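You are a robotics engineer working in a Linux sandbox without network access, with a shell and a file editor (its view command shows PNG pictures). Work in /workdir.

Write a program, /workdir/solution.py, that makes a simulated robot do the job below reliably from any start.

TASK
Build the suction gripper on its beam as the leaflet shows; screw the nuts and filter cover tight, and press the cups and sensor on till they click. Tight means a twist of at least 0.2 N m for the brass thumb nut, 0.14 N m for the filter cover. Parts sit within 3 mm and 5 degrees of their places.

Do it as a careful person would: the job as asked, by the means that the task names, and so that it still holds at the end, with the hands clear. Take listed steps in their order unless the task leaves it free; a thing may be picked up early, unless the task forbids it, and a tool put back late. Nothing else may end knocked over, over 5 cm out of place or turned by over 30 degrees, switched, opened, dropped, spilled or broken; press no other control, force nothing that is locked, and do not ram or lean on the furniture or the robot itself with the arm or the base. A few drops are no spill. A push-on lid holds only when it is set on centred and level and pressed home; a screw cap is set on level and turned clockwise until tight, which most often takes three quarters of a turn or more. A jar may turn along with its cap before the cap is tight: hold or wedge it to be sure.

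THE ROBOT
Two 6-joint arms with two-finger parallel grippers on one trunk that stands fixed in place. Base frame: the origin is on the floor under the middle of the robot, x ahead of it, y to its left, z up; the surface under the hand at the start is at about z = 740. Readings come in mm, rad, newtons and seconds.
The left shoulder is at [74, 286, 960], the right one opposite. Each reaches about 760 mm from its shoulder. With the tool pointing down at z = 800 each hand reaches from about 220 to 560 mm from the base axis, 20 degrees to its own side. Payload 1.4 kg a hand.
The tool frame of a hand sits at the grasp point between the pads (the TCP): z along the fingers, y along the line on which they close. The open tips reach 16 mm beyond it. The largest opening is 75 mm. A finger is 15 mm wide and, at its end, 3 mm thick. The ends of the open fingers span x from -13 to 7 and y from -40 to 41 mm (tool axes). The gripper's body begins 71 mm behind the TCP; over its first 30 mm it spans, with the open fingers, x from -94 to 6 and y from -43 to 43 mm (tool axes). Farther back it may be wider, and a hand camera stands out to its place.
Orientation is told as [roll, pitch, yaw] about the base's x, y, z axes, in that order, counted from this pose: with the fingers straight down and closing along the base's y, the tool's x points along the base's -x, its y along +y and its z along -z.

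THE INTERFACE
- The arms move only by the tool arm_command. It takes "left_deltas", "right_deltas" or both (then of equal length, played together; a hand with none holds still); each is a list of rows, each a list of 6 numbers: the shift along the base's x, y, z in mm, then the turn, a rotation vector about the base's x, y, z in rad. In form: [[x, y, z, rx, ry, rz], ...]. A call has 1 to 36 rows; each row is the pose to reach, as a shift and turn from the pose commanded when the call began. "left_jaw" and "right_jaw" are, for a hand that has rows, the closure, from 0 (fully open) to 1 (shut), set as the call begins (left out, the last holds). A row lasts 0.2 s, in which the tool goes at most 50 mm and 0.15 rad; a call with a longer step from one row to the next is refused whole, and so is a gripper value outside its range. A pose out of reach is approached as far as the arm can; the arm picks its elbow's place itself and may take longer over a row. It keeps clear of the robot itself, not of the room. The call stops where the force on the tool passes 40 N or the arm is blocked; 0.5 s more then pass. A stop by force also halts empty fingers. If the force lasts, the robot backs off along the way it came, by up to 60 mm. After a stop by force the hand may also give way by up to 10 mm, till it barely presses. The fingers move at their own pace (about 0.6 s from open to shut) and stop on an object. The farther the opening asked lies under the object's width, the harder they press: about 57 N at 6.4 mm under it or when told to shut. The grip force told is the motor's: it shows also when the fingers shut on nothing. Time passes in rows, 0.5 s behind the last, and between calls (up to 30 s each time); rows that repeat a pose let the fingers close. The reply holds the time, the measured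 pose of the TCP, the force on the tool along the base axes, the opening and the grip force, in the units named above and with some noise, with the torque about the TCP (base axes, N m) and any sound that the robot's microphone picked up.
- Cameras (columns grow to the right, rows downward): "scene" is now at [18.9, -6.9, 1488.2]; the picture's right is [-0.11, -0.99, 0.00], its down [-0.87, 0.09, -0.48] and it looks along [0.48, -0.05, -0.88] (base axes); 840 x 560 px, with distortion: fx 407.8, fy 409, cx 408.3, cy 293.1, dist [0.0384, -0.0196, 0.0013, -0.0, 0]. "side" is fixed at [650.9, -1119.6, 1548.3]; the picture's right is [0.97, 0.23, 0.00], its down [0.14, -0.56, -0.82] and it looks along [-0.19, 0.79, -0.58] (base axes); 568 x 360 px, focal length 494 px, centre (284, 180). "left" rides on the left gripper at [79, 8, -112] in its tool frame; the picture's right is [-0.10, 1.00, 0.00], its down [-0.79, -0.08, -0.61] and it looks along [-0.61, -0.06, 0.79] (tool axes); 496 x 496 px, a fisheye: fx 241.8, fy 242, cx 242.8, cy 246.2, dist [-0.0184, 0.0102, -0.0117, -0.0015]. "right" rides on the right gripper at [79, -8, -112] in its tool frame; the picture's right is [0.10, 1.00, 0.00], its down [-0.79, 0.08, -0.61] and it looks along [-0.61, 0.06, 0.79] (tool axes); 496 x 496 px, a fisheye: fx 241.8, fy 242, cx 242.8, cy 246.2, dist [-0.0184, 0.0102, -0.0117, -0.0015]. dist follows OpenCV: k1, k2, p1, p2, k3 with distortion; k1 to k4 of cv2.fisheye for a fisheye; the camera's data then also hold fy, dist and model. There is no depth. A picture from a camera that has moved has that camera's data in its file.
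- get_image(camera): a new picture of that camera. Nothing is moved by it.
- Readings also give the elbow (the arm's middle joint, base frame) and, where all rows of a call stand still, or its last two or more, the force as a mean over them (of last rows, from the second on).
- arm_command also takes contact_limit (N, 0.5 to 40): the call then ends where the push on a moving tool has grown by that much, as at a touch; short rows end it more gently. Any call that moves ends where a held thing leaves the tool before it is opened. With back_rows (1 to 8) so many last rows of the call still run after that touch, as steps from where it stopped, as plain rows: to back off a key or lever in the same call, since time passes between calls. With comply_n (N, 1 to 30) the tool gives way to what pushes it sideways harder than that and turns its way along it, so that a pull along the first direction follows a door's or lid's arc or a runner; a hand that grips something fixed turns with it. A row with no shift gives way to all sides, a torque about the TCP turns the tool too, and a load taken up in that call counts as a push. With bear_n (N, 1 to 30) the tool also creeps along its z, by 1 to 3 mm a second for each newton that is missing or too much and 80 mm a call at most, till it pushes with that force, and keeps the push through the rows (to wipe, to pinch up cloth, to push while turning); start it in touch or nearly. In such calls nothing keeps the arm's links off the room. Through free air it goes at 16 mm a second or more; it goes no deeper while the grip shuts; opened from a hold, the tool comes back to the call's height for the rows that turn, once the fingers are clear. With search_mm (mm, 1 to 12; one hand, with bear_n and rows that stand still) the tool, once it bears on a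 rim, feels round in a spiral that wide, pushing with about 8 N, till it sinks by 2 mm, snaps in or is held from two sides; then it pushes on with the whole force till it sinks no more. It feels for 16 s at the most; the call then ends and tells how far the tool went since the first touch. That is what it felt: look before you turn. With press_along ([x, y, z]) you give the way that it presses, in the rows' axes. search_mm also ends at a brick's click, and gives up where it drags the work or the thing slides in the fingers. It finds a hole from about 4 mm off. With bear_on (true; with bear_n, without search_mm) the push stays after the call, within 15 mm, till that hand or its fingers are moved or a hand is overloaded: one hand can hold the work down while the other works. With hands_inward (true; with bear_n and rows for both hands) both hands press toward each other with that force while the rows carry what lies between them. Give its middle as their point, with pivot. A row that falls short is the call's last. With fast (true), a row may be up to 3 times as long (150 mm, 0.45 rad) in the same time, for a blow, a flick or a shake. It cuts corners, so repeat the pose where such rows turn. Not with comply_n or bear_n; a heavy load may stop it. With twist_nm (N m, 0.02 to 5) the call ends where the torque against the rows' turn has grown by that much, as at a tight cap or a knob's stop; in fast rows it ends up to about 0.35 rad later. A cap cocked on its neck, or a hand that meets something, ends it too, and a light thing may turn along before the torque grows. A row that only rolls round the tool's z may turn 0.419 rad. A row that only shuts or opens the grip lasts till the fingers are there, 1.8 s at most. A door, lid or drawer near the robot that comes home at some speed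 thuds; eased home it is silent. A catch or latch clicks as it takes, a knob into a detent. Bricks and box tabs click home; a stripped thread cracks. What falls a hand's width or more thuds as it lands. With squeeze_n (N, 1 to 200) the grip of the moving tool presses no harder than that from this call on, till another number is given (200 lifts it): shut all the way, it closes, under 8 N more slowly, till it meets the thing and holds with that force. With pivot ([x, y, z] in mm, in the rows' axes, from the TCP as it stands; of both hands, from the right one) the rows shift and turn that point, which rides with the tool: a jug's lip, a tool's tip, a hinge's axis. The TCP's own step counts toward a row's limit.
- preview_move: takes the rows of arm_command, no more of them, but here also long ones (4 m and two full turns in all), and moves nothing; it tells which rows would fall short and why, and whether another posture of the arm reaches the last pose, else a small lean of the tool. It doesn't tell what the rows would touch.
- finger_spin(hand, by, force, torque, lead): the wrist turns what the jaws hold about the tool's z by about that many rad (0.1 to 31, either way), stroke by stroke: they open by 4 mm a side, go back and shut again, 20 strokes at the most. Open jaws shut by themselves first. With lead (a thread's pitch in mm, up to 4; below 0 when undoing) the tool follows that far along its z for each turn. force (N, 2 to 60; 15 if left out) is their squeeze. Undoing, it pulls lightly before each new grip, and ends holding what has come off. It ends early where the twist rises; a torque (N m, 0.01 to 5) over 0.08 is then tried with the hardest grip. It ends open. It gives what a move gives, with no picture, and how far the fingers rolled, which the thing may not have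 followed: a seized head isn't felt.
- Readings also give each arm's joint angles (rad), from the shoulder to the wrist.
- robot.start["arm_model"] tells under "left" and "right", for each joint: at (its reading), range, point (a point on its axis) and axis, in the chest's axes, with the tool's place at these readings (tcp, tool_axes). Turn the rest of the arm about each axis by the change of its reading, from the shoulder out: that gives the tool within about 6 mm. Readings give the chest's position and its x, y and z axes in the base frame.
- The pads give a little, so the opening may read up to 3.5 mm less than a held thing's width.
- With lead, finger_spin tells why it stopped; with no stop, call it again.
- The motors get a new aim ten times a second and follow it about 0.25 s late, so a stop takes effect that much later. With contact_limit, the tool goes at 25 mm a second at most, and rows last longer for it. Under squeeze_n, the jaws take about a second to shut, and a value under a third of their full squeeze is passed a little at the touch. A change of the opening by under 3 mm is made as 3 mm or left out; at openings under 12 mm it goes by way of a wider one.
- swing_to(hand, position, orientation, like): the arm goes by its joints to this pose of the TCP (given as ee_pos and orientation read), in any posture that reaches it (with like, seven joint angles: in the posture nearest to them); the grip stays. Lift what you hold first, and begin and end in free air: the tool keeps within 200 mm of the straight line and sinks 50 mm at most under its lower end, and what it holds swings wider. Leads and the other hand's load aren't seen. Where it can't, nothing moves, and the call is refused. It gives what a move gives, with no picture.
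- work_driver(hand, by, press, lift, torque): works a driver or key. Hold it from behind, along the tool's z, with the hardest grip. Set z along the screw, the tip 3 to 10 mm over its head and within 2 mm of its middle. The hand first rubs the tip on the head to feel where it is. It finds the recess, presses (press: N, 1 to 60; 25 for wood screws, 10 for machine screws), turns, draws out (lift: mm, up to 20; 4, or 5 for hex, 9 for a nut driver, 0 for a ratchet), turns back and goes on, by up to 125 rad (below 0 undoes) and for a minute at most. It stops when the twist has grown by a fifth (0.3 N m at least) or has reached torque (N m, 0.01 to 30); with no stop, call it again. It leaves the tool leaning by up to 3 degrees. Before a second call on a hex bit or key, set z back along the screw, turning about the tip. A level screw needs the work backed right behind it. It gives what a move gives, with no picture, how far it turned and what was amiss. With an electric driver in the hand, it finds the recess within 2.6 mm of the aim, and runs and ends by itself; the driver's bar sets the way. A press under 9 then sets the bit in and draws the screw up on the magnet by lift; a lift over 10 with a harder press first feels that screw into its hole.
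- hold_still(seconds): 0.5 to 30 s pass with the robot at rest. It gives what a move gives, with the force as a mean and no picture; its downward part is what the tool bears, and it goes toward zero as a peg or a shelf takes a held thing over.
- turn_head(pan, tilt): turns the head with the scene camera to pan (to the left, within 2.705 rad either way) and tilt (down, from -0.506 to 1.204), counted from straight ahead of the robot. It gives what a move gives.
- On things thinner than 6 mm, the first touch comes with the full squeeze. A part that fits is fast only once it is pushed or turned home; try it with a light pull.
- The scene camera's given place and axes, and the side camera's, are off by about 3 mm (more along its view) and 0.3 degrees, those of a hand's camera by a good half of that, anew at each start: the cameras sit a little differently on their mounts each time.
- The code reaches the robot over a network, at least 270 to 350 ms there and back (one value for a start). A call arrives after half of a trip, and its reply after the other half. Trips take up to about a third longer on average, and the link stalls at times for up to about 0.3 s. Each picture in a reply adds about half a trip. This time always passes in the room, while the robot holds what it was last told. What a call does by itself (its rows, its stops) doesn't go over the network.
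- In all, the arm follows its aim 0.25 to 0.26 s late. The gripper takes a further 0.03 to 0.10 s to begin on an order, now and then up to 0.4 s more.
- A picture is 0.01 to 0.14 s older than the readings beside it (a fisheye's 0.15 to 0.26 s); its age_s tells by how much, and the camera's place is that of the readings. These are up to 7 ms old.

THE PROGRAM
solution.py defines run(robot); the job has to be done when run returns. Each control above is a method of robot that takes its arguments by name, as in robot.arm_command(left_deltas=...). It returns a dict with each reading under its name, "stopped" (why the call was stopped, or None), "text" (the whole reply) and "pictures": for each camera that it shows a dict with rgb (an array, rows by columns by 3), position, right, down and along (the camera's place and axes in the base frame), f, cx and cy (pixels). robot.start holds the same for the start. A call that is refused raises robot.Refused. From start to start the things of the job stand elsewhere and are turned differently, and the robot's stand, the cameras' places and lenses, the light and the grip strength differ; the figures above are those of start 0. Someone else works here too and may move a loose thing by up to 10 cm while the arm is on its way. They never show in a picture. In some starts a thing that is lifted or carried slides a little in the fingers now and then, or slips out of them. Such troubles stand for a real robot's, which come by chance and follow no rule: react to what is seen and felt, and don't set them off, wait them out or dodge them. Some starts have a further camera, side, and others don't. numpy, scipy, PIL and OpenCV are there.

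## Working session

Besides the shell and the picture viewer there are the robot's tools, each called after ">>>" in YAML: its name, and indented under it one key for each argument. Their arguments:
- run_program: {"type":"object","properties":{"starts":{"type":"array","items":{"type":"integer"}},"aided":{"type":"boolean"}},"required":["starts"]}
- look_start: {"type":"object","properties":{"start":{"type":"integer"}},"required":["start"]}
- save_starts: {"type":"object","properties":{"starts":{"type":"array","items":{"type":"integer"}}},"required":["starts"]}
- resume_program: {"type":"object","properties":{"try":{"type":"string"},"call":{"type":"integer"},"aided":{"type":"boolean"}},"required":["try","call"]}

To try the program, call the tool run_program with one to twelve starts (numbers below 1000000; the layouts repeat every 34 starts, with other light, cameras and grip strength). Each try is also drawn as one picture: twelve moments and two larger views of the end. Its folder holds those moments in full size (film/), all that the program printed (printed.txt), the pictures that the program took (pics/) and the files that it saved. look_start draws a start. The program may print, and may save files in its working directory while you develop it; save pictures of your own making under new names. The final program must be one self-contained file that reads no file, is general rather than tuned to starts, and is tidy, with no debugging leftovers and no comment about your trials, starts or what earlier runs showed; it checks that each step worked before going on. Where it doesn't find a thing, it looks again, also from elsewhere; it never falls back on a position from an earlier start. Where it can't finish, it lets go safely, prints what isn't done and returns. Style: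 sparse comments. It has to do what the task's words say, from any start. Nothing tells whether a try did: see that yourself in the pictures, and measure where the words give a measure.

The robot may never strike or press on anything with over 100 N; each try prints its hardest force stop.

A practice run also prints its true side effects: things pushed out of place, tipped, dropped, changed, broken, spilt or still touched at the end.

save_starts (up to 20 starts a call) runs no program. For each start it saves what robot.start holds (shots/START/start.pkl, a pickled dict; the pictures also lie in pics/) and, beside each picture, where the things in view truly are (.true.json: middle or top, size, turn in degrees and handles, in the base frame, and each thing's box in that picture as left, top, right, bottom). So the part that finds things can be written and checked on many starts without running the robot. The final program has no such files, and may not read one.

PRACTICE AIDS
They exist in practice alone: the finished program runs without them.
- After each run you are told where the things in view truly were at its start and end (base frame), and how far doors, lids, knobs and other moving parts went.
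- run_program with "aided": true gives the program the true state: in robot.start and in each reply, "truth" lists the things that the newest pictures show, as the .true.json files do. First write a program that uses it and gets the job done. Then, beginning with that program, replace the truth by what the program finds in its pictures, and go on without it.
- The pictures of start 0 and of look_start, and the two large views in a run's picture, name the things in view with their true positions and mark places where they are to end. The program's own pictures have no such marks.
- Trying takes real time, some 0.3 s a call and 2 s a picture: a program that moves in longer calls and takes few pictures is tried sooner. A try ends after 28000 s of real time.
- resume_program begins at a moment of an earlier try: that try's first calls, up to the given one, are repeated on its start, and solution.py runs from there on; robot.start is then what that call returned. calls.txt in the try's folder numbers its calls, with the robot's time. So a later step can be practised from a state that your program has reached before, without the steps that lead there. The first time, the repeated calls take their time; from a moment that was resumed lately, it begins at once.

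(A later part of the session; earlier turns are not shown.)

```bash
            self.park(self.arms[0])
        self.world = World(beam)
        views = self.survey()
        self.world.map_table(views)
        self.world.search(views)

    def inspect(self, point):
        """Close pictures of a place from three sides."""
        relief, views = Relief(self.world), []
        point = np.r_[point[:2], TABLE + 125]
        tables = [(rate(arm, relief, point, HEADINGS, 75) + 0.5 * (arm is not self.active), arm) for arm in self.arms]
        costs, arm = min(tables, key=lambda table: table[0].min())
        while not np.isfinite(costs.min()) and point[0] > 200:
            point = point - [25, 0, 0]
            costs = rate(arm, relief, point, HEADINGS, 75)
        costs = costs + 2 * lean_cost(LEANS + rad(18))
        for _ in range(3):
            i, k = lowest_index(costs)
            if np.isfinite(costs[i, k]):
                self.travel(arm, grasp_pose(point, HEADINGS[i], LEANS[k]), 75)
                views.append(self.look(arm))
                snap('inspect', views[-1], self.world.loose + self.world.fitted, self.world.bodies())
            costs = costs + 10 * np.exp(-(wrap(HEADINGS - HEADINGS[i]) / rad(40))**2)[:, None]
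        return views

    def find_missing(self, kind):
        """Looks for lost parts: where one was last seen, then all over the table."""
        def lost():
            return sum(map(self.world.missing, NEEDED))

        if lost() > self.sought or self.world.missing(kind):
            if self.last_seen is not None:
                self.world.search(self.inspect(self.last_seen))
            for shift in (0.3, -0.3):
                if lost() > self.sought or self.world.missing(kind):
                    self.world.search(self.survey(shift))
        self.sought, self.last_seen = lost(), None

    def refit(self, arm, view, part):
        """Fits a loose part anew in a view. Returns whether it is still there."""
        S = np.diag([part.doubt, part.doubt, 0.1] + [1e-4 if part.upright else 0.03] * 2
                    + [1e-4 if part.upright and part.kind in ROUND else 0.03 * part.doubt])**2
        S[:3, :3] += arm.doubt_at(view, part.centre)
        others = self.world.around(part)
        fit = view.fit([part], others, S, (6, 4, 3, 2, 2), part.centre)
        if fit.score < 0.55:
            S[:2, :2] += 25 * np.eye(2)
            wide = view.fit([part], others, S, (14, 10, 6, 4, 3, 2, 2), part.centre)
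            fit = wide if wide.score > fit.score + 0.12 else fit
        note('  refit', part.kind, fit.score, int(fit.count), deg(fit.x), part.centre)
        snap('refit', view, [part.moved(fit.D)], others)
        if self.world.absent(view, part, fit):
            return False
        if fit.score > 0.25 and fit.count > 15:
            part.T, part.doubt = fit.D @ part.T, min(part.doubt, 0.8)
        return True

    def lose(self, part, view):
        self.world.loose.remove(part)
        self.last_seen = part.centre
        for found in self.world.search([view]):
            found.doubt = 3.0
        raise Trouble(f"the {part.kind} is not where it was")

    def sight(self, arm, seat=None):
        """Measures how the held part sits in the fingers, and where its seat is."""
        view, part = self.look(arm), self.held
        others = self.world.around(part)
        if seat is not None and seat.parent is not self.world.beam:
            bar = seat.parent
            bar.T = bar.home @ pose(rz(yaw_of(inv(bar.home) @ bar.T)))
            fit = view.fit([bar], self.world.around(bar) + [part], [0.3, 0.3, 0.1, 0.003, 0.003, 0.02], (4, 3, 2, 2))
            note('  parent', fit.score, int(fit.count), deg(fit.x))
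            bar.T = fit.D @ bar.T if fit.score > 0.3 else bar.T
        part.T = arm.tool @ self.first_hold
        ray, R = unit(part.centre - view.eye), arm.tool[:3, :3]
        S = np.diag([1.5] * 3 + [0.025, 0.025, 1e-4 if part.kind in ROUND else 0.02])**2
        S[:3, :3] -= 2.24 * np.outer(ray, ray)
        fit = view.fit([part], others, S, (5, 3, 2, 2), part.centre)
        note('  held', part.kind, fit.score, int(fit.count), deg(fit.x), arm.opening)
        if fit.score < 0.55:
            S[:3, :3] += 9 * (np.eye(3) - np.outer(R[:, 1], R[:, 1]))
            S[3:, 3:] += 0.15**2 * np.outer(R[:, 1], R[:, 1])
            starts = [np.r_[0, 0, -down, turn * R[:, 1]] for down in (0, 4) for turn in (0, -0.15, 0.15)]
            slid = max((view.fit([part], others, S, (10, 7, 5, 3, 2, 2), part.centre, x) for x in starts), key=lambda f: f.score)
            note('  slid?', slid.score, int(slid.count), deg(slid.x))
            if slid.score > max(fit.score + 0.15, 0.35):
                fit, self.first_hold = slid, inv(arm.tool) @ slid.D @ part.T
        snap('held', view, [part.moved(fit.D)], others)
        if self.world.absent(view, part, fit):
            self.held, self.last_seen = None, part.centre
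            raise Trouble(f"the {part.kind} is not in the fingers")
        part.T = fit.D @ part.T if fit.score > 0.2 else part.T
        self.hold = inv(arm.tool) @ part.T
        return view

    def measure(self, arm, seat):
        """Fits a part that was set on its seat. Returns its height over the seat, or None where it isn't there."""
        view, others = self.look(arm), self.world.around(seat)
        spread = [0.6, 0.6, 3, 0.04, 0.04, 1e-4 if seat.kind in ROUND else 0.03]
        if seat.kind == "cross arm":
            spread[3:5] = 0.02, 0.02
        starts = [np.r_[0, 0, dz, 0, 0, 0] for dz in (0, -3, 3)]
        fit = max((view.fit([seat], others, spread, (5, 3, 2, 2), start=x) for x in starts), key=lambda f: f.score)
        snap('measure', view, [seat.moved(fit.D)], others)
        note('  measure', seat.kind, fit.score, int(fit.count), deg(gap(seat.home, fit.D @ seat.T)))
        if self.world.absent(view, seat, fit):
            return None
        seat.T = fit.D @ seat.T if fit.score > 0.2 else seat.T
        return seat.p[2] - seat.home[2, 3]

    # ---- handling

    def pick(self, move):
        part, arm, handle = move.part, move.hold.arm, move.hold.handle

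        def grasp():
            point, headings = closings(part, handle)
            return grasp_pose(point, headings[abs(wrap(headings - move.heading)).argmin()], move.lean)

        def in_sight(height):
            eye = (raised(grasp(), height) @ arm.mount)[:3, 3]
            return np.mean(cast([part] + self.world.around(part), eye, unit(inner - eye))[2] == 0)

        inner = apply(part.T, part.shape.centre + 0.7 * (part.shape.hull - part.shape.centre))
        heights = [h for h in (45, 65, 85, 105) if h == 45 or arm.slack(raised(grasp(), h)) > 0.06]
        over = max(heights, key=lambda h: min(in_sight(h), 0.75))
        cloud = hand_cloud(arm.name, round(move.hold.opening))
        self.travel(arm, self.reachable(arm, raised(grasp(), over), cloud), move.hold.opening)
        for height in (13, 0):
            view, before = self.look(arm), part.centre
            if not self.refit(arm, view, part):
                self.lose(part, view)
            if self.world.recheck(view, part.centre, part):
                self.last_seen = part.centre
                self.world.search([view])
                raise Trouble("a part nearby has been moved")
            if norm(part.centre - before) > 4 and Relief(self.world, part).clearance(grasp()[None], cloud)[0] < 1.5:
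                raise Trouble(f"no room for the fingers at the {part.kind}")
            lead = [raised(grasp(), min(over - 5, 40))] * (norm(part.centre - before) > 3 and height > 0)
            arm.glide(*lead, raised(grasp(), height), speed=80 if height else 50)
        arm.settle(grasp(), (1.0, 1.0, 0.8, 0.02), GRIP)
        note('at grasp', deg(gap(grasp(), arm.tool)))
        soft = part.kind == "cup"
        arm.grip(CUP_HOLD if soft else 0, 6, squeeze_n=SQUEEZE[part.kind])
        note('closed', arm.opening, arm.reply[arm.name + '_grip_force'], true_of(part))
        if not soft and not handle.width - 4.5 < arm.opening < handle.width + 3:
            arm.grip(move.hold.opening)
            part.doubt = 4.0
            raise Trouble(f"the fingers did not take the {part.kind}")
        self.world.loose.remove(part)
        self.held, self.handle, self.hold = part, handle, self.squared(part, handle, inv(arm.tool) @ part.T)
        self.first_hold = self.hold
        part.squash = min((arm.opening + 0.8) / handle.width, 1) if soft else 1

    @staticmethod
    def squared(part, handle, hold):
        """A part's pose in the tool's axes once the fingers have centred it and turned it square."""
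        R, point = hold[:3, :3], apply(hold, handle.point)
        if handle.axis is None:
            R = expm(-np.arcsin(R[1, 2]) * unit(np.cross(R[:, 2], [0, 1, 0]))) @ R
            R = R @ rz(np.arctan2(-R[1, 0], R[1, 1])) if part.kind in ROUND else R
        else:
            across = R[:, handle.axis] * np.sign(R[1, handle.axis])
            R = expm(np.cross(across, [0, 1, 0])) @ R
        return pose(R, point * [1, 0, 1] - R @ handle.point)

    def release(self, arm, opening):
        arm.grip(CUP_HOLD if self.held.kind == "cup" else 0, 2)
        self.follow()
        part, self.held = self.held, None
        arm.grip(opening, 4)
        part.squash = 1
        return part

    def put(self, move):
        arm, part = move.hold.arm, self.held

        def goal(height):
            T = grasp_pose(np.r_[move.spot, TABLE], move.end_heading, move.end_lean)
            return raised(T, TABLE + height - apply(T @ self.hold, part.shape.hull)[:, 2].min())

        self.travel(arm, goal(20))
        self.sight(arm)
        arm.glide(goal(2.5), speed=50)
        arm.settle(goal(2), (3, 3, 1, 0.05), GRIP, 3)
        arm.send(arm.dip_commands(apply(arm.tool, GRIP), 3))
        note('put', apply(arm.tool @ self.hold, part.shape.hull)[:, 2].min(), arm.force)
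        self.release(arm, move.hold.opening)
        R = part.T[:3, :3]
        if part.kind in ROUND and abs(R[2, 2]) < 0.7:
            R = rz(bearing(R[:, 2])) @ ry(rad(84 if part.kind == "cup" else 90))
        else:
            k = abs(R[2]).argmax()
            axis = np.cross(R[:, k] * np.sign(R[2, k]), UP)
            R = expm(unit(axis) * np.arcsin(norm(axis))) @ R
        swing = 0.6 * (R - part.T[:3, :3]) @ part.shape.centre
        part = self.world.resting(part.kind, R, (part.centre + swing)[:2])
        part.doubt = 3.0
        self.world.loose.append(part)
        self.rise(arm, 40)
        view = self.look(arm)
        if not self.refit(arm, view, part):
            self.lose(part, view)
        part.doubt = 2.5

    def insert(self, move):
        """Feels the held part onto its pin and lets it go there."""
        arm, seat, part, feel = move.hold.arm, move.seat, self.held, FEEL[move.part.kind]
        ahead = rz(move.end_heading)

        def goal(height, offset=(0, 0)):
            if part.kind in ROUND:
                S = pose(rz(move.end_heading - yaw_of(inv(self.hold))), seat.home[:3, 3])
            else:
                S = min((seat.home @ pose(rz(turn)) for turn in (0, np.pi)),
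                        key=lambda S: abs(wrap(yaw_of(S @ inv(self.hold)) - move.end_heading)))
            return shifted(S @ inv(self.hold), ahead @ [*offset, height])

        def foot():
            return apply(arm.tool, self.hold[:3, 3])

        clear = 29 if part.kind == "cover" else feel.rise
        self.travel(arm, goal(clear + 14))
        self.sight(arm, seat)
        if part.kind == "cover":
            arm.glide(goal(clear + 4), speed=40)
            arm.settle(goal(clear + 3), (0.8, 0.8, 1.5, 0.02), self.hold[:3, 3])
        bias = self.bias.setdefault((arm.name, part.kind), np.array([0.6, 0.0]))
        for hop in HOPS:
            offset = bias + hop
            arm.glide(goal(feel.rise + 3.2, offset), speed=40)
            for again in (True, False):
                hover = goal(feel.rise + 1.8, offset + [0.4, 0])
                arm.settle(hover, (0.4, 0.35, 0.8, 0.02), self.hold[:3, 3], 5)
                if again:
                    self.sight(arm, seat)
            note('hover', offset, (foot() - seat.home[:3, 3]) @ ahead, np.degrees((arm.tool @ self.hold)[:2, 2]), true_of(part))
            arm.twirl(goal(feel.rise - (part.kind == "cup"), offset), foot(), 2.3, feel.force, feel.angles)
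            note('twirl', part.kind, (foot() - seat.home[:3, 3]) @ ahead, arm.force @ ahead, arm.opening)
            if foot()[2] < seat.home[2, 3] + feel.rise - feel.drop:
                break
            self.rise(arm, 5)
        else:
            raise Trouble(f"the {part.kind} does not find its pin")
        bias += 0.4 * np.array(hop)
        probe_note(self, arm, seat, ahead)
        if part.kind in ("cross arm", "filter", "sensor"):
            for height, force in ((9, 4), (0, 4), (0, 7))[part.kind != "cross arm":]:
                arm.push(goal(height), foot(), force)
                note('push', (foot() - seat.home[:3, 3]) @ ahead, arm.force @ ahead)
        self.release(arm, self.handle.width + 12)
        seat.T, seat.filled = raised(seat.home, {"nut": 6, "cover": 6, "cup": 1.5, "sensor": 3}.get(part.kind, 0)), True
        self.rise(arm, 32)
        height = self.measure(arm, seat)
        if height is None or height > LOOSE_HEIGHT[seat.kind] or tilt_of(seat.T) > (0.06 if seat.kind == "cross arm" else 0.2):
            self.examine(seat)

    def examine(self, seat):
        """Looks at a doubtful part from all sides, and counts it loose or lost unless it sits on its seat."""
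        views, others, tried = self.inspect(seat.p), self.world.around(seat), []
        for height in (0, 4, 8, FEEL[seat.kind].rise):
            part = Part(seat.kind, raised(seat.home, height))
            spread = [1.0, 1.0, 2.0, 0.05, 0.05, 1e-4 if seat.kind in ROUND else 0.04]
            locate(views, part, others, spread, (5, 3, 2))
            tried.append((locate(views, part, others, spread, (3, 2)), part))
        score, part = max(tried, key=lambda t: t[0])
        off = gap(seat.home, part.T)
        note('examine', seat.kind, score, deg(off))
        if score > 0.35 and off[2] < LOOSE_HEIGHT[seat.kind] and norm(off[:2]) < 2.5 and tilt_of(part.T) < 0.17:
            seat.T = part.T
            return
        seat.filled, seat.T, self.last_seen = False, seat.home, seat.p
        if score > 0.35:
            self.world.loose.append(part)
        else:
            self.world.search(views)
        raise Trouble(f"the {seat.kind} does not sit on its seat")

    def screw(self, seat):
        handle = HANDLES[seat.kind][0]
        opening, home = handle.width + 13, seat.home[:3, 3]
        arm, lean, first, last = Planner(self.world, self.arms).sweep(seat, opening)
        sweep, middle, feed = first - last, (first + last) / 2, (1.0 if seat.kind == "nut" else 1.6) / (2 * np.pi)
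        note('screw', seat.kind, arm.name, np.degrees([lean, first, last]))

        def at(heading):
            return grasp_pose(home + UP * (height + handle.point[2]), heading, lean)

        def turn(to, opening, wait, force=0.0, **options):
            heading = middle + wrap(yaw_of(arm.tool) - middle)
            reply = arm.stroke(at(heading), home, to - heading, opening, wait, force, **options)
            return reply["stopped"], wrap(yaw_of(arm.tool) - middle) + middle - heading

        def measured():
            arm.grip(opening, 3)
            found = self.measure(arm, seat)
            if found is None:
                self.rise(arm, 35)
                self.examine(seat)
            return np.clip(seat.p[2] - home[2], 0, 9)

        height, budget = np.clip(seat.p[2] - home[2], 0, 9), 12 * 2 * np.pi
        self.travel(arm, raised(at(first), 35), opening)
        height = measured()
        arm.glide(at(first), speed=50)
        arm.settle(at(first), point=GRIP)
        unseen = 0.0
        while budget > 0:
            stopped, angle = turn(last, 0, 5, 3 * (height > 4.5), squeeze_n=20, twist_nm=0.15)
            note('stroke', np.degrees(angle), (apply(arm.tool, GRIP) - home) @ rz(middle), arm.force, arm.twist_about(home), arm.opening, height)
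            budget, unseen, height = budget - sweep, unseen - angle, max(height + feed * angle, 0)
            if stopped or unseen > (2.5 if height > 4.5 else 7):
                arm.grip(0, 2)
                height, unseen = measured(), 0.0
            if stopped and height > 2.5:
                turn(middle, opening, 1)
                turn(first, 0, 5, squeeze_n=20)
            elif stopped:
                turn(min(middle + rad(25), first), opening, 1)
                arm.settle(at(yaw_of(arm.tool)), (0.7, 0.7, 1, 0.03), GRIP)
                seat.fast = self.tighten(arm, home, 1.5 * TIGHT[seat.kind] + 0.13 + 0.15 * np.sin(abs(lean)))
                arm.grip(0, 2)
                if seat.fast:
                    break
            turn(first, opening, 3)
        arm.grip(opening, 3)
        self.rise(arm, 32)
        height = self.measure(arm, seat)
        seat.fast = seat.fast and height is not None and height < 2.5
        if not seat.fast:
            self.examine(seat)
            raise Trouble(f"the {seat.kind} is not tight")
        seat.T = seat.home

    @staticmethod
    def tighten(arm, centre, torque):
        """Turns in small steps with the hardest grip. Returns whether the torque was reached."""
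        arm.grip(0, 6, squeeze_n=200)
        start, twists = arm.tool, [0]
        for angle in rad(np.arange(4, 49, 4)):
            reply = arm.send(arm.commands_for([turned(start, -angle, centre)])[0] * 4)
            twists.append(arm.twist_about(centre))
            note('  tighten', np.degrees([angle, yaw_of(arm.tool) - yaw_of(start)]), twists[-1], arm.force, arm.opening)
            if reply["stopped"] or np.mean(twists[-2:]) > torque or twists[-1] > torque + 0.1:
                return not reply["stopped"]
        return False

    def press(self, seat):
        """Presses a part home with the shut fingers."""
        top = seat.shape.hull[:, 2].max()
        arm, heading, lean = Planner(self.world, self.arms).stance(seat.home[:3, 3] + UP * top, 0, TIP, seat)
        note('press', seat.kind, arm.name, np.degrees([heading, lean]))

        def above(height):
            return grasp_pose(np.r_[seat.home[:2, 3], seat.p[2] + top + height], heading, lean, TIP)

        self.travel(arm, above(18))
        arm.grip(0, 4, squeeze_n=10)
        self.look(arm)
        arm.glide(above(3), speed=40)
        arm.settle(above(2), (0.8, 0.7, 1, 0.03), TIP)
        tip = apply(arm.tool, TIP)
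        arm.send(arm.dip_commands(tip, 3))
        rest = arm.rest_command()
        for force in range(6, 37, 3):
            reply = arm.send(arm.bearing_down([rest] * 3, tip, force))
            note('  force', force, (apply(arm.tool, TIP) - seat.home[:3, 3]) @ rz(heading), arm.force @ rz(heading))
            seat.fast = any(sound in str(reply.get("heard")) for sound in ("snap", "click"))
            if seat.fast or reply["stopped"]:
                break
        arm.send([q for share in (0.6, 0.3, 0) for q in arm.bearing_down([rest] * 2, tip, share * force)])
        arm.unsettle(0.08)
        self.rise(arm, 20)
        arm.grip(50, 3)
        seat.T = seat.home
        height = self.measure(arm, seat)
        note('pressed', seat.fast, height, true_of(seat))
        if not seat.fast or height is None:
            seat.fast = False
            self.examine(seat)
            raise Trouble(f"the {seat.kind} did not click")
        seat.T = seat.home

    # ---- the whole

    def step(self, kind):
        """Does the next thing toward fitting all parts of a kind."""
        for seat in self.world.fitted:
            if not seat.fast and seat.kind in TIGHT:
                return self.screw(seat)
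            if not seat.fast and seat.kind in ("cup", "sensor"):
                return self.press(seat)
        self.find_missing(kind)
        if not any(part.kind == kind for part in self.world.loose):
            raise Trouble(f"no {kind} was found")
        move = Planner(self.world, self.arms).next_move(kind)
        if move.part is None:
            self.world.loose = [part for part in self.world.loose if part.kind != kind]
            raise Trouble(f"no {kind} can be reached")
        note('=====', describe(move))
        self.pick(move)
        if move.seat is None:
            return self.put(move)
        self.insert(move)
        move.seat.fast = kind in ("cross arm", "filter")

    def recover(self):
        """Lifts the hand clear and sets down what it still holds."""
        arm = self.active
        arm.unsettle(0.08)
        arm.send([arm.rest_command()] * 2)
        self.rise(arm, 30)
        if self.held:
            self.sight(arm)
            move = Planner(self.world, self.arms).unloading(arm, self.held, self.handle)
            if move.part is None:
                raise Trouble(f"no place for the {self.held.kind}")
            note('===== unload', describe(move))
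            self.put(move)

    def build(self):
        self.begin()
        for kind in NEEDED:
            setbacks, steps, shaken = 0, 0, False
            while shaken or not all(seat.fast for seat in self.world.seats if seat.kind == kind):
                checkpoint(self, shaken)
                try:
                    steps += 1
                    if shaken:
                        self.recover()
                    else:
                        self.step(kind)
                    shaken = False
                except (Trouble, self.robot.Refused) as trouble:
                    note('TROUBLE', repr(trouble))
                    setbacks, shaken = setbacks + 1, True
                    if setbacks > 8 + 2 * NEEDED[kind]:
                        raise Trouble(str(trouble))
                if steps > 40 + 12 * NEEDED[kind]:
                    raise Trouble(f"the {kind} takes too many tries")

    def withdraw(self):
        """Lets go of anything held, low over the table, and takes the hands away."""
        for _ in range(3):
            try:
                if self.held:
                    self.recover()
                for arm in list(self.unparked):
                    self.park(arm)
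                return
            except (Trouble, self.robot.Refused):
                continue


def run(robot):
    robot = tap(robot)
    job = Job(robot)
    job = restored(job)
    try:
        job.build()
    except (Trouble, robot.Refused) as trouble:
        print("Stopped:", trouble)
    job.withdraw()
    left = [seat.kind for seat in job.world.seats if not seat.fast] if job.world else list(NEEDED)
    print("Not done: " + ", ".join(left) if left else "The suction gripper is built.")
E
sed -i 's/^from scipy.optimize import/from scipy.ndimage import maximum_filter1d\nfrom scipy.optimize import/' src/00_geom.py
cat >> dev/hook.py <<'E'
NAMES={'blue cross arm':'cross arm','white filter element':'filter','brass thumb nut':'nut','red suction cup':'cup'}
RESUME=None
def tap(robot):
    TAP[0]=Tap(robot);return TAP[0]
def restored(job):
    if not RESUME: return job
    j,n=pickle.load(open('/workdir/runs/'+RESUME,'rb'));j.robot=job.robot;job.robot.n=n;j.begin=lambda:None
    for a in j.arms: a.robot=job.robot
    for p in j.world.loose+j.world.seats: p.shape=SHAPES[p.kind]
    return j
def checkpoint(job,shaken):
    if shaken: return
    job.__dict__.pop('begin',None);os.makedirs('ck',exist_ok=True)
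    pickle.dump((job,TAP[0].n),open(f'ck/{TAP[0].n}.pkl','wb'));note('checkpoint','cpu',round(time.process_time()))
def true_of(b):
    T=[t for t in TAP[0].truth or [] if norm(np.array(t['centre'][:2])-b.centre[:2])<15 and NAMES.get(t['name'])==b.kind]
    return [(t['centre'],t['tilt'],t['yaw'],t['foot_top_z']) for t in T]
def describe(m): return f"{m.cost:5.1f} {m.part.kind:9s} at {m.part.centre[:2].round()} tilt {np.degrees(tilt_of(m.part.T)):.0f} {m.hold.arm.name} h{m.hold.handle.point,m.hold.handle.axis,m.hold.handle.lift} o{m.hold.opening:.0f} pick({np.degrees(wrap(m.heading)):.0f},{np.degrees(m.lean):.0f}) -> {'SEAT '+str(m.seat.p[:2].round()) if m.seat else m.spot} ({np.degrees(wrap(m.end_heading)):.0f},{np.degrees(m.end_lean):.0f})"
def probe_note(job,arm,seat,ahead):
    """dev: a picture while the part is on its pin, to measure the vision's bias"""
    job.sight(arm,seat);note('ONPIN',seat.kind,arm.name,(job.held.p-seat.home[:3,3])@ahead,np.degrees(job.held.T[:3,2]@ahead)[:2],true_of(job.held))
E
cat > build.py <<'E'
"""build.py            -> dev/prog.py only
   build.py dev [RESUME] -> solution.py that loads src + hook (development only)
   build.py FILE       -> the same with FILE appended
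   build.py final      -> self-contained solution.py"""
import glob,sys,hashlib,re
src=''.join(open(f).read() for f in sorted(glob.glob('/workdir/src/*.py')))
mode=sys.argv[1] if len(sys.argv)>1 else None
full=src+open('/workdir/dev/hook.py').read()+(open(mode).read() if mode not in(None,'final','dev') else '')
if len(sys.argv)>2: full+=f'\nRESUME={sys.argv[2]!r}\n'
open('/workdir/dev/prog.py','w').write(full)
if mode=='final':
    out=''.join(l for l in src.splitlines(True) if not re.match(r'\s*(note|snap|checkpoint|probe_note)\(|\s*robot = tap\(|\s*job = restored\(|\s*C0 = ',l))
    compile(out,'solution.py','exec');open('/workdir/solution.py','w').write(out)
elif mode:
    f='/workdir/dev/builds/b%s.py'%hashlib.md5(full.encode()).hexdigest()[:8];open(f,'w').write(full)
    open('/workdir/solution.py','w').write(f'''import importlib.util,sys
spec=importlib.util.spec_from_file_location('prog',{f!r});prog=sys.modules['prog']=importlib.util.module_from_spec(spec);spec.loader.exec_module(prog)
run=prog.guarded
''')
E
python3 - <<'E'
p='/workdir/dev/mock.py';s=open(p).read()
s=s.replace('''        s.seat={h''','''        if os.path.exists(f'/workdir/tmp/world{n}.pkl'):
            w=pickle.load(open(f'/workdir/tmp/world{n}.pkl','rb'));s.bodies=[w.beam]+w.plates+[Body(LEAFLET,b.T) for b in w.leaflet]+w.loose;s.loose=w.loose
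        s.held=None;s.turns=0
        s.seat={h''')
s=s.replace('''            if h+'_jaw' in kw: s.open[h]=max(75*(1-kw[h+'_jaw']),15)
        s.t+=.8;return s.reply()''','''            T=forward(h,s.q[h]+FLEX*gravity(h,s.q[h]));extra={}
            if s.held and s.held[0]==h: s.held[1].T=T@s.held[2]
            if h+'_jaw' in kw:
                o=75*(1-kw[h+'_jaw']);s.open[h]=o
                for p in s.loose:
                    for hd in HANDLES[p.kind]:
                        if norm(apply(p.T,hd.point)-apply(T,GRIP))<7 and o<hd.width and s.open[h]==o:
                            s.open[h]=max(hd.width-1,o)
                            if not s.held and 'twist_nm' not in kw and p.p[2]<765: s.held=(h,p,inv(T)@p.T)
                            if 'twist_nm' in kw:
                                home=796 if p.kind=='nut' else 788.5;p.T=raised(p.T,-min(1.5,p.p[2]-home))
                                if p.p[2]<home+.1: extra['stopped']='torque'
                if s.open[h]==o and s.held and o>21:
                    p=s.held[1];s.held=None
                    if p.p[2]<765:
                        R=p.T[:3,:3];k=abs(R[2]).argmax();ax=np.cross(R[:,k]*np.sign(R[2,k]),UP);R=expm(unit(ax)*np.arcsin(norm(ax)))@R;p.T=World(s.bodies[0]).resting(p.kind,R,p.centre[:2]).T
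                    else: p.T=pose(rz(yaw_of(p.T)),(*p.p[:2],740+{'cross arm':34.6,'nut':62,'cup':73.6,'filter':54.8,'cover':54,'sensor':44}[p.kind]))
            if s.open[h]<1: extra['heard']='snap'
            extra[h+'_torque']=[0,0,.7]
        s.t+=.8;return {**s.reply(),**extra}''')
s=s.replace("            p['rgb']=cv2.GaussianBlur(cast(s.bodies,C[:3,3],s.D@C[:3,:3].T)[1].reshape(496,496,3),(0,0),.7).astype(np.uint8)","""            D=s.D@C[:3,:3].T;d,c,w=cast(s.bodies,C[:3,3],D);X=C[:3,3]+D*d[:,None]-s.bodies[0].p;c[(w==-1)&((abs(X[:,1])>467)|(X[:,0]<-265)|(X[:,0]>345))]=(60,60,62)
            p['rgb']=cv2.GaussianBlur(c.reshape(496,496,3),(0,0),.7).astype(np.uint8)""")
open(p,'w').write(s)
E
python3 build.py dev; time python3 dev/mock.py 7 > tmp/mock.log 2>&1; grep -E "=====|TROUBLE|Error|Stopped|built|Not done|leaflet" tmp/mock.log | head -60; tail -20 tmp/mock.log
```

```text
  30   53.8 leaflet 0.71159047 [675.  10. 740.]
  30   53.8 =====  13.1 sensor    at [443. -76.] tilt 90 left h((0, 0, 20), 1, 0) o43 pick(-91,20) -> [422.5 367.5] (0,20)
TypeError: can't multiply sequence by non-int of type 'numpy.bool'
  30   53.8 =====  13.1 sensor    at [443. -76.] tilt 90 left h((0, 0, 20), 1, 0) o43 pick(-91,20) -> [422.5 367.5] (0,20)
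  33   59.8 look left 0.97 [-0.77 -1.03  0.19 -0.    0.01 -0.26]
  33   59.8   refit sensor 0.96 155 [-0.13  0.68 -0.05  0.01  0.11  0.26] [442.68 -76.32 749.  ]
Traceback (most recent call last):
  File "/workdir/dev/mock.py", line 65, in <module>
    os.makedirs('/workdir/tmp/mock',exist_ok=True);os.chdir('/workdir/tmp/mock');run(Mock(int(sys.argv[1])))
                                                                                 ~~~^^^^^^^^^^^^^^^^^^^^^^^^
  File "/workdir/dev/prog.py", line 2229, in run
    job.build()
    ~~~~~~~~~^^
  File "/workdir/dev/prog.py", line 2201, in build
    self.step(kind)
    ~~~~~~~~~^^^^^^
  File "/workdir/dev/prog.py", line 2170, in step
    self.pick(move)
    ~~~~~~~~~^^^^^^
  File "/workdir/dev/prog.py", line 1908, in pick
    lead = [raised(grasp(), min(over - 5, 40))] * (norm(part.centre - before) > 3 and height > 0)
           ~~~~~~~~~~~~~~~~~~~~~~~~~~~~~~~~~~~~~^~~~~~~~~~~~~~~~~~~~~~~~~~~~~~~~~~~~~~~~~~~~~~~~~
TypeError: can't multiply sequence by non-int of type 'numpy.bool'
real	0m13.386s
user	0m13.004s
sys	0m0.345s
```

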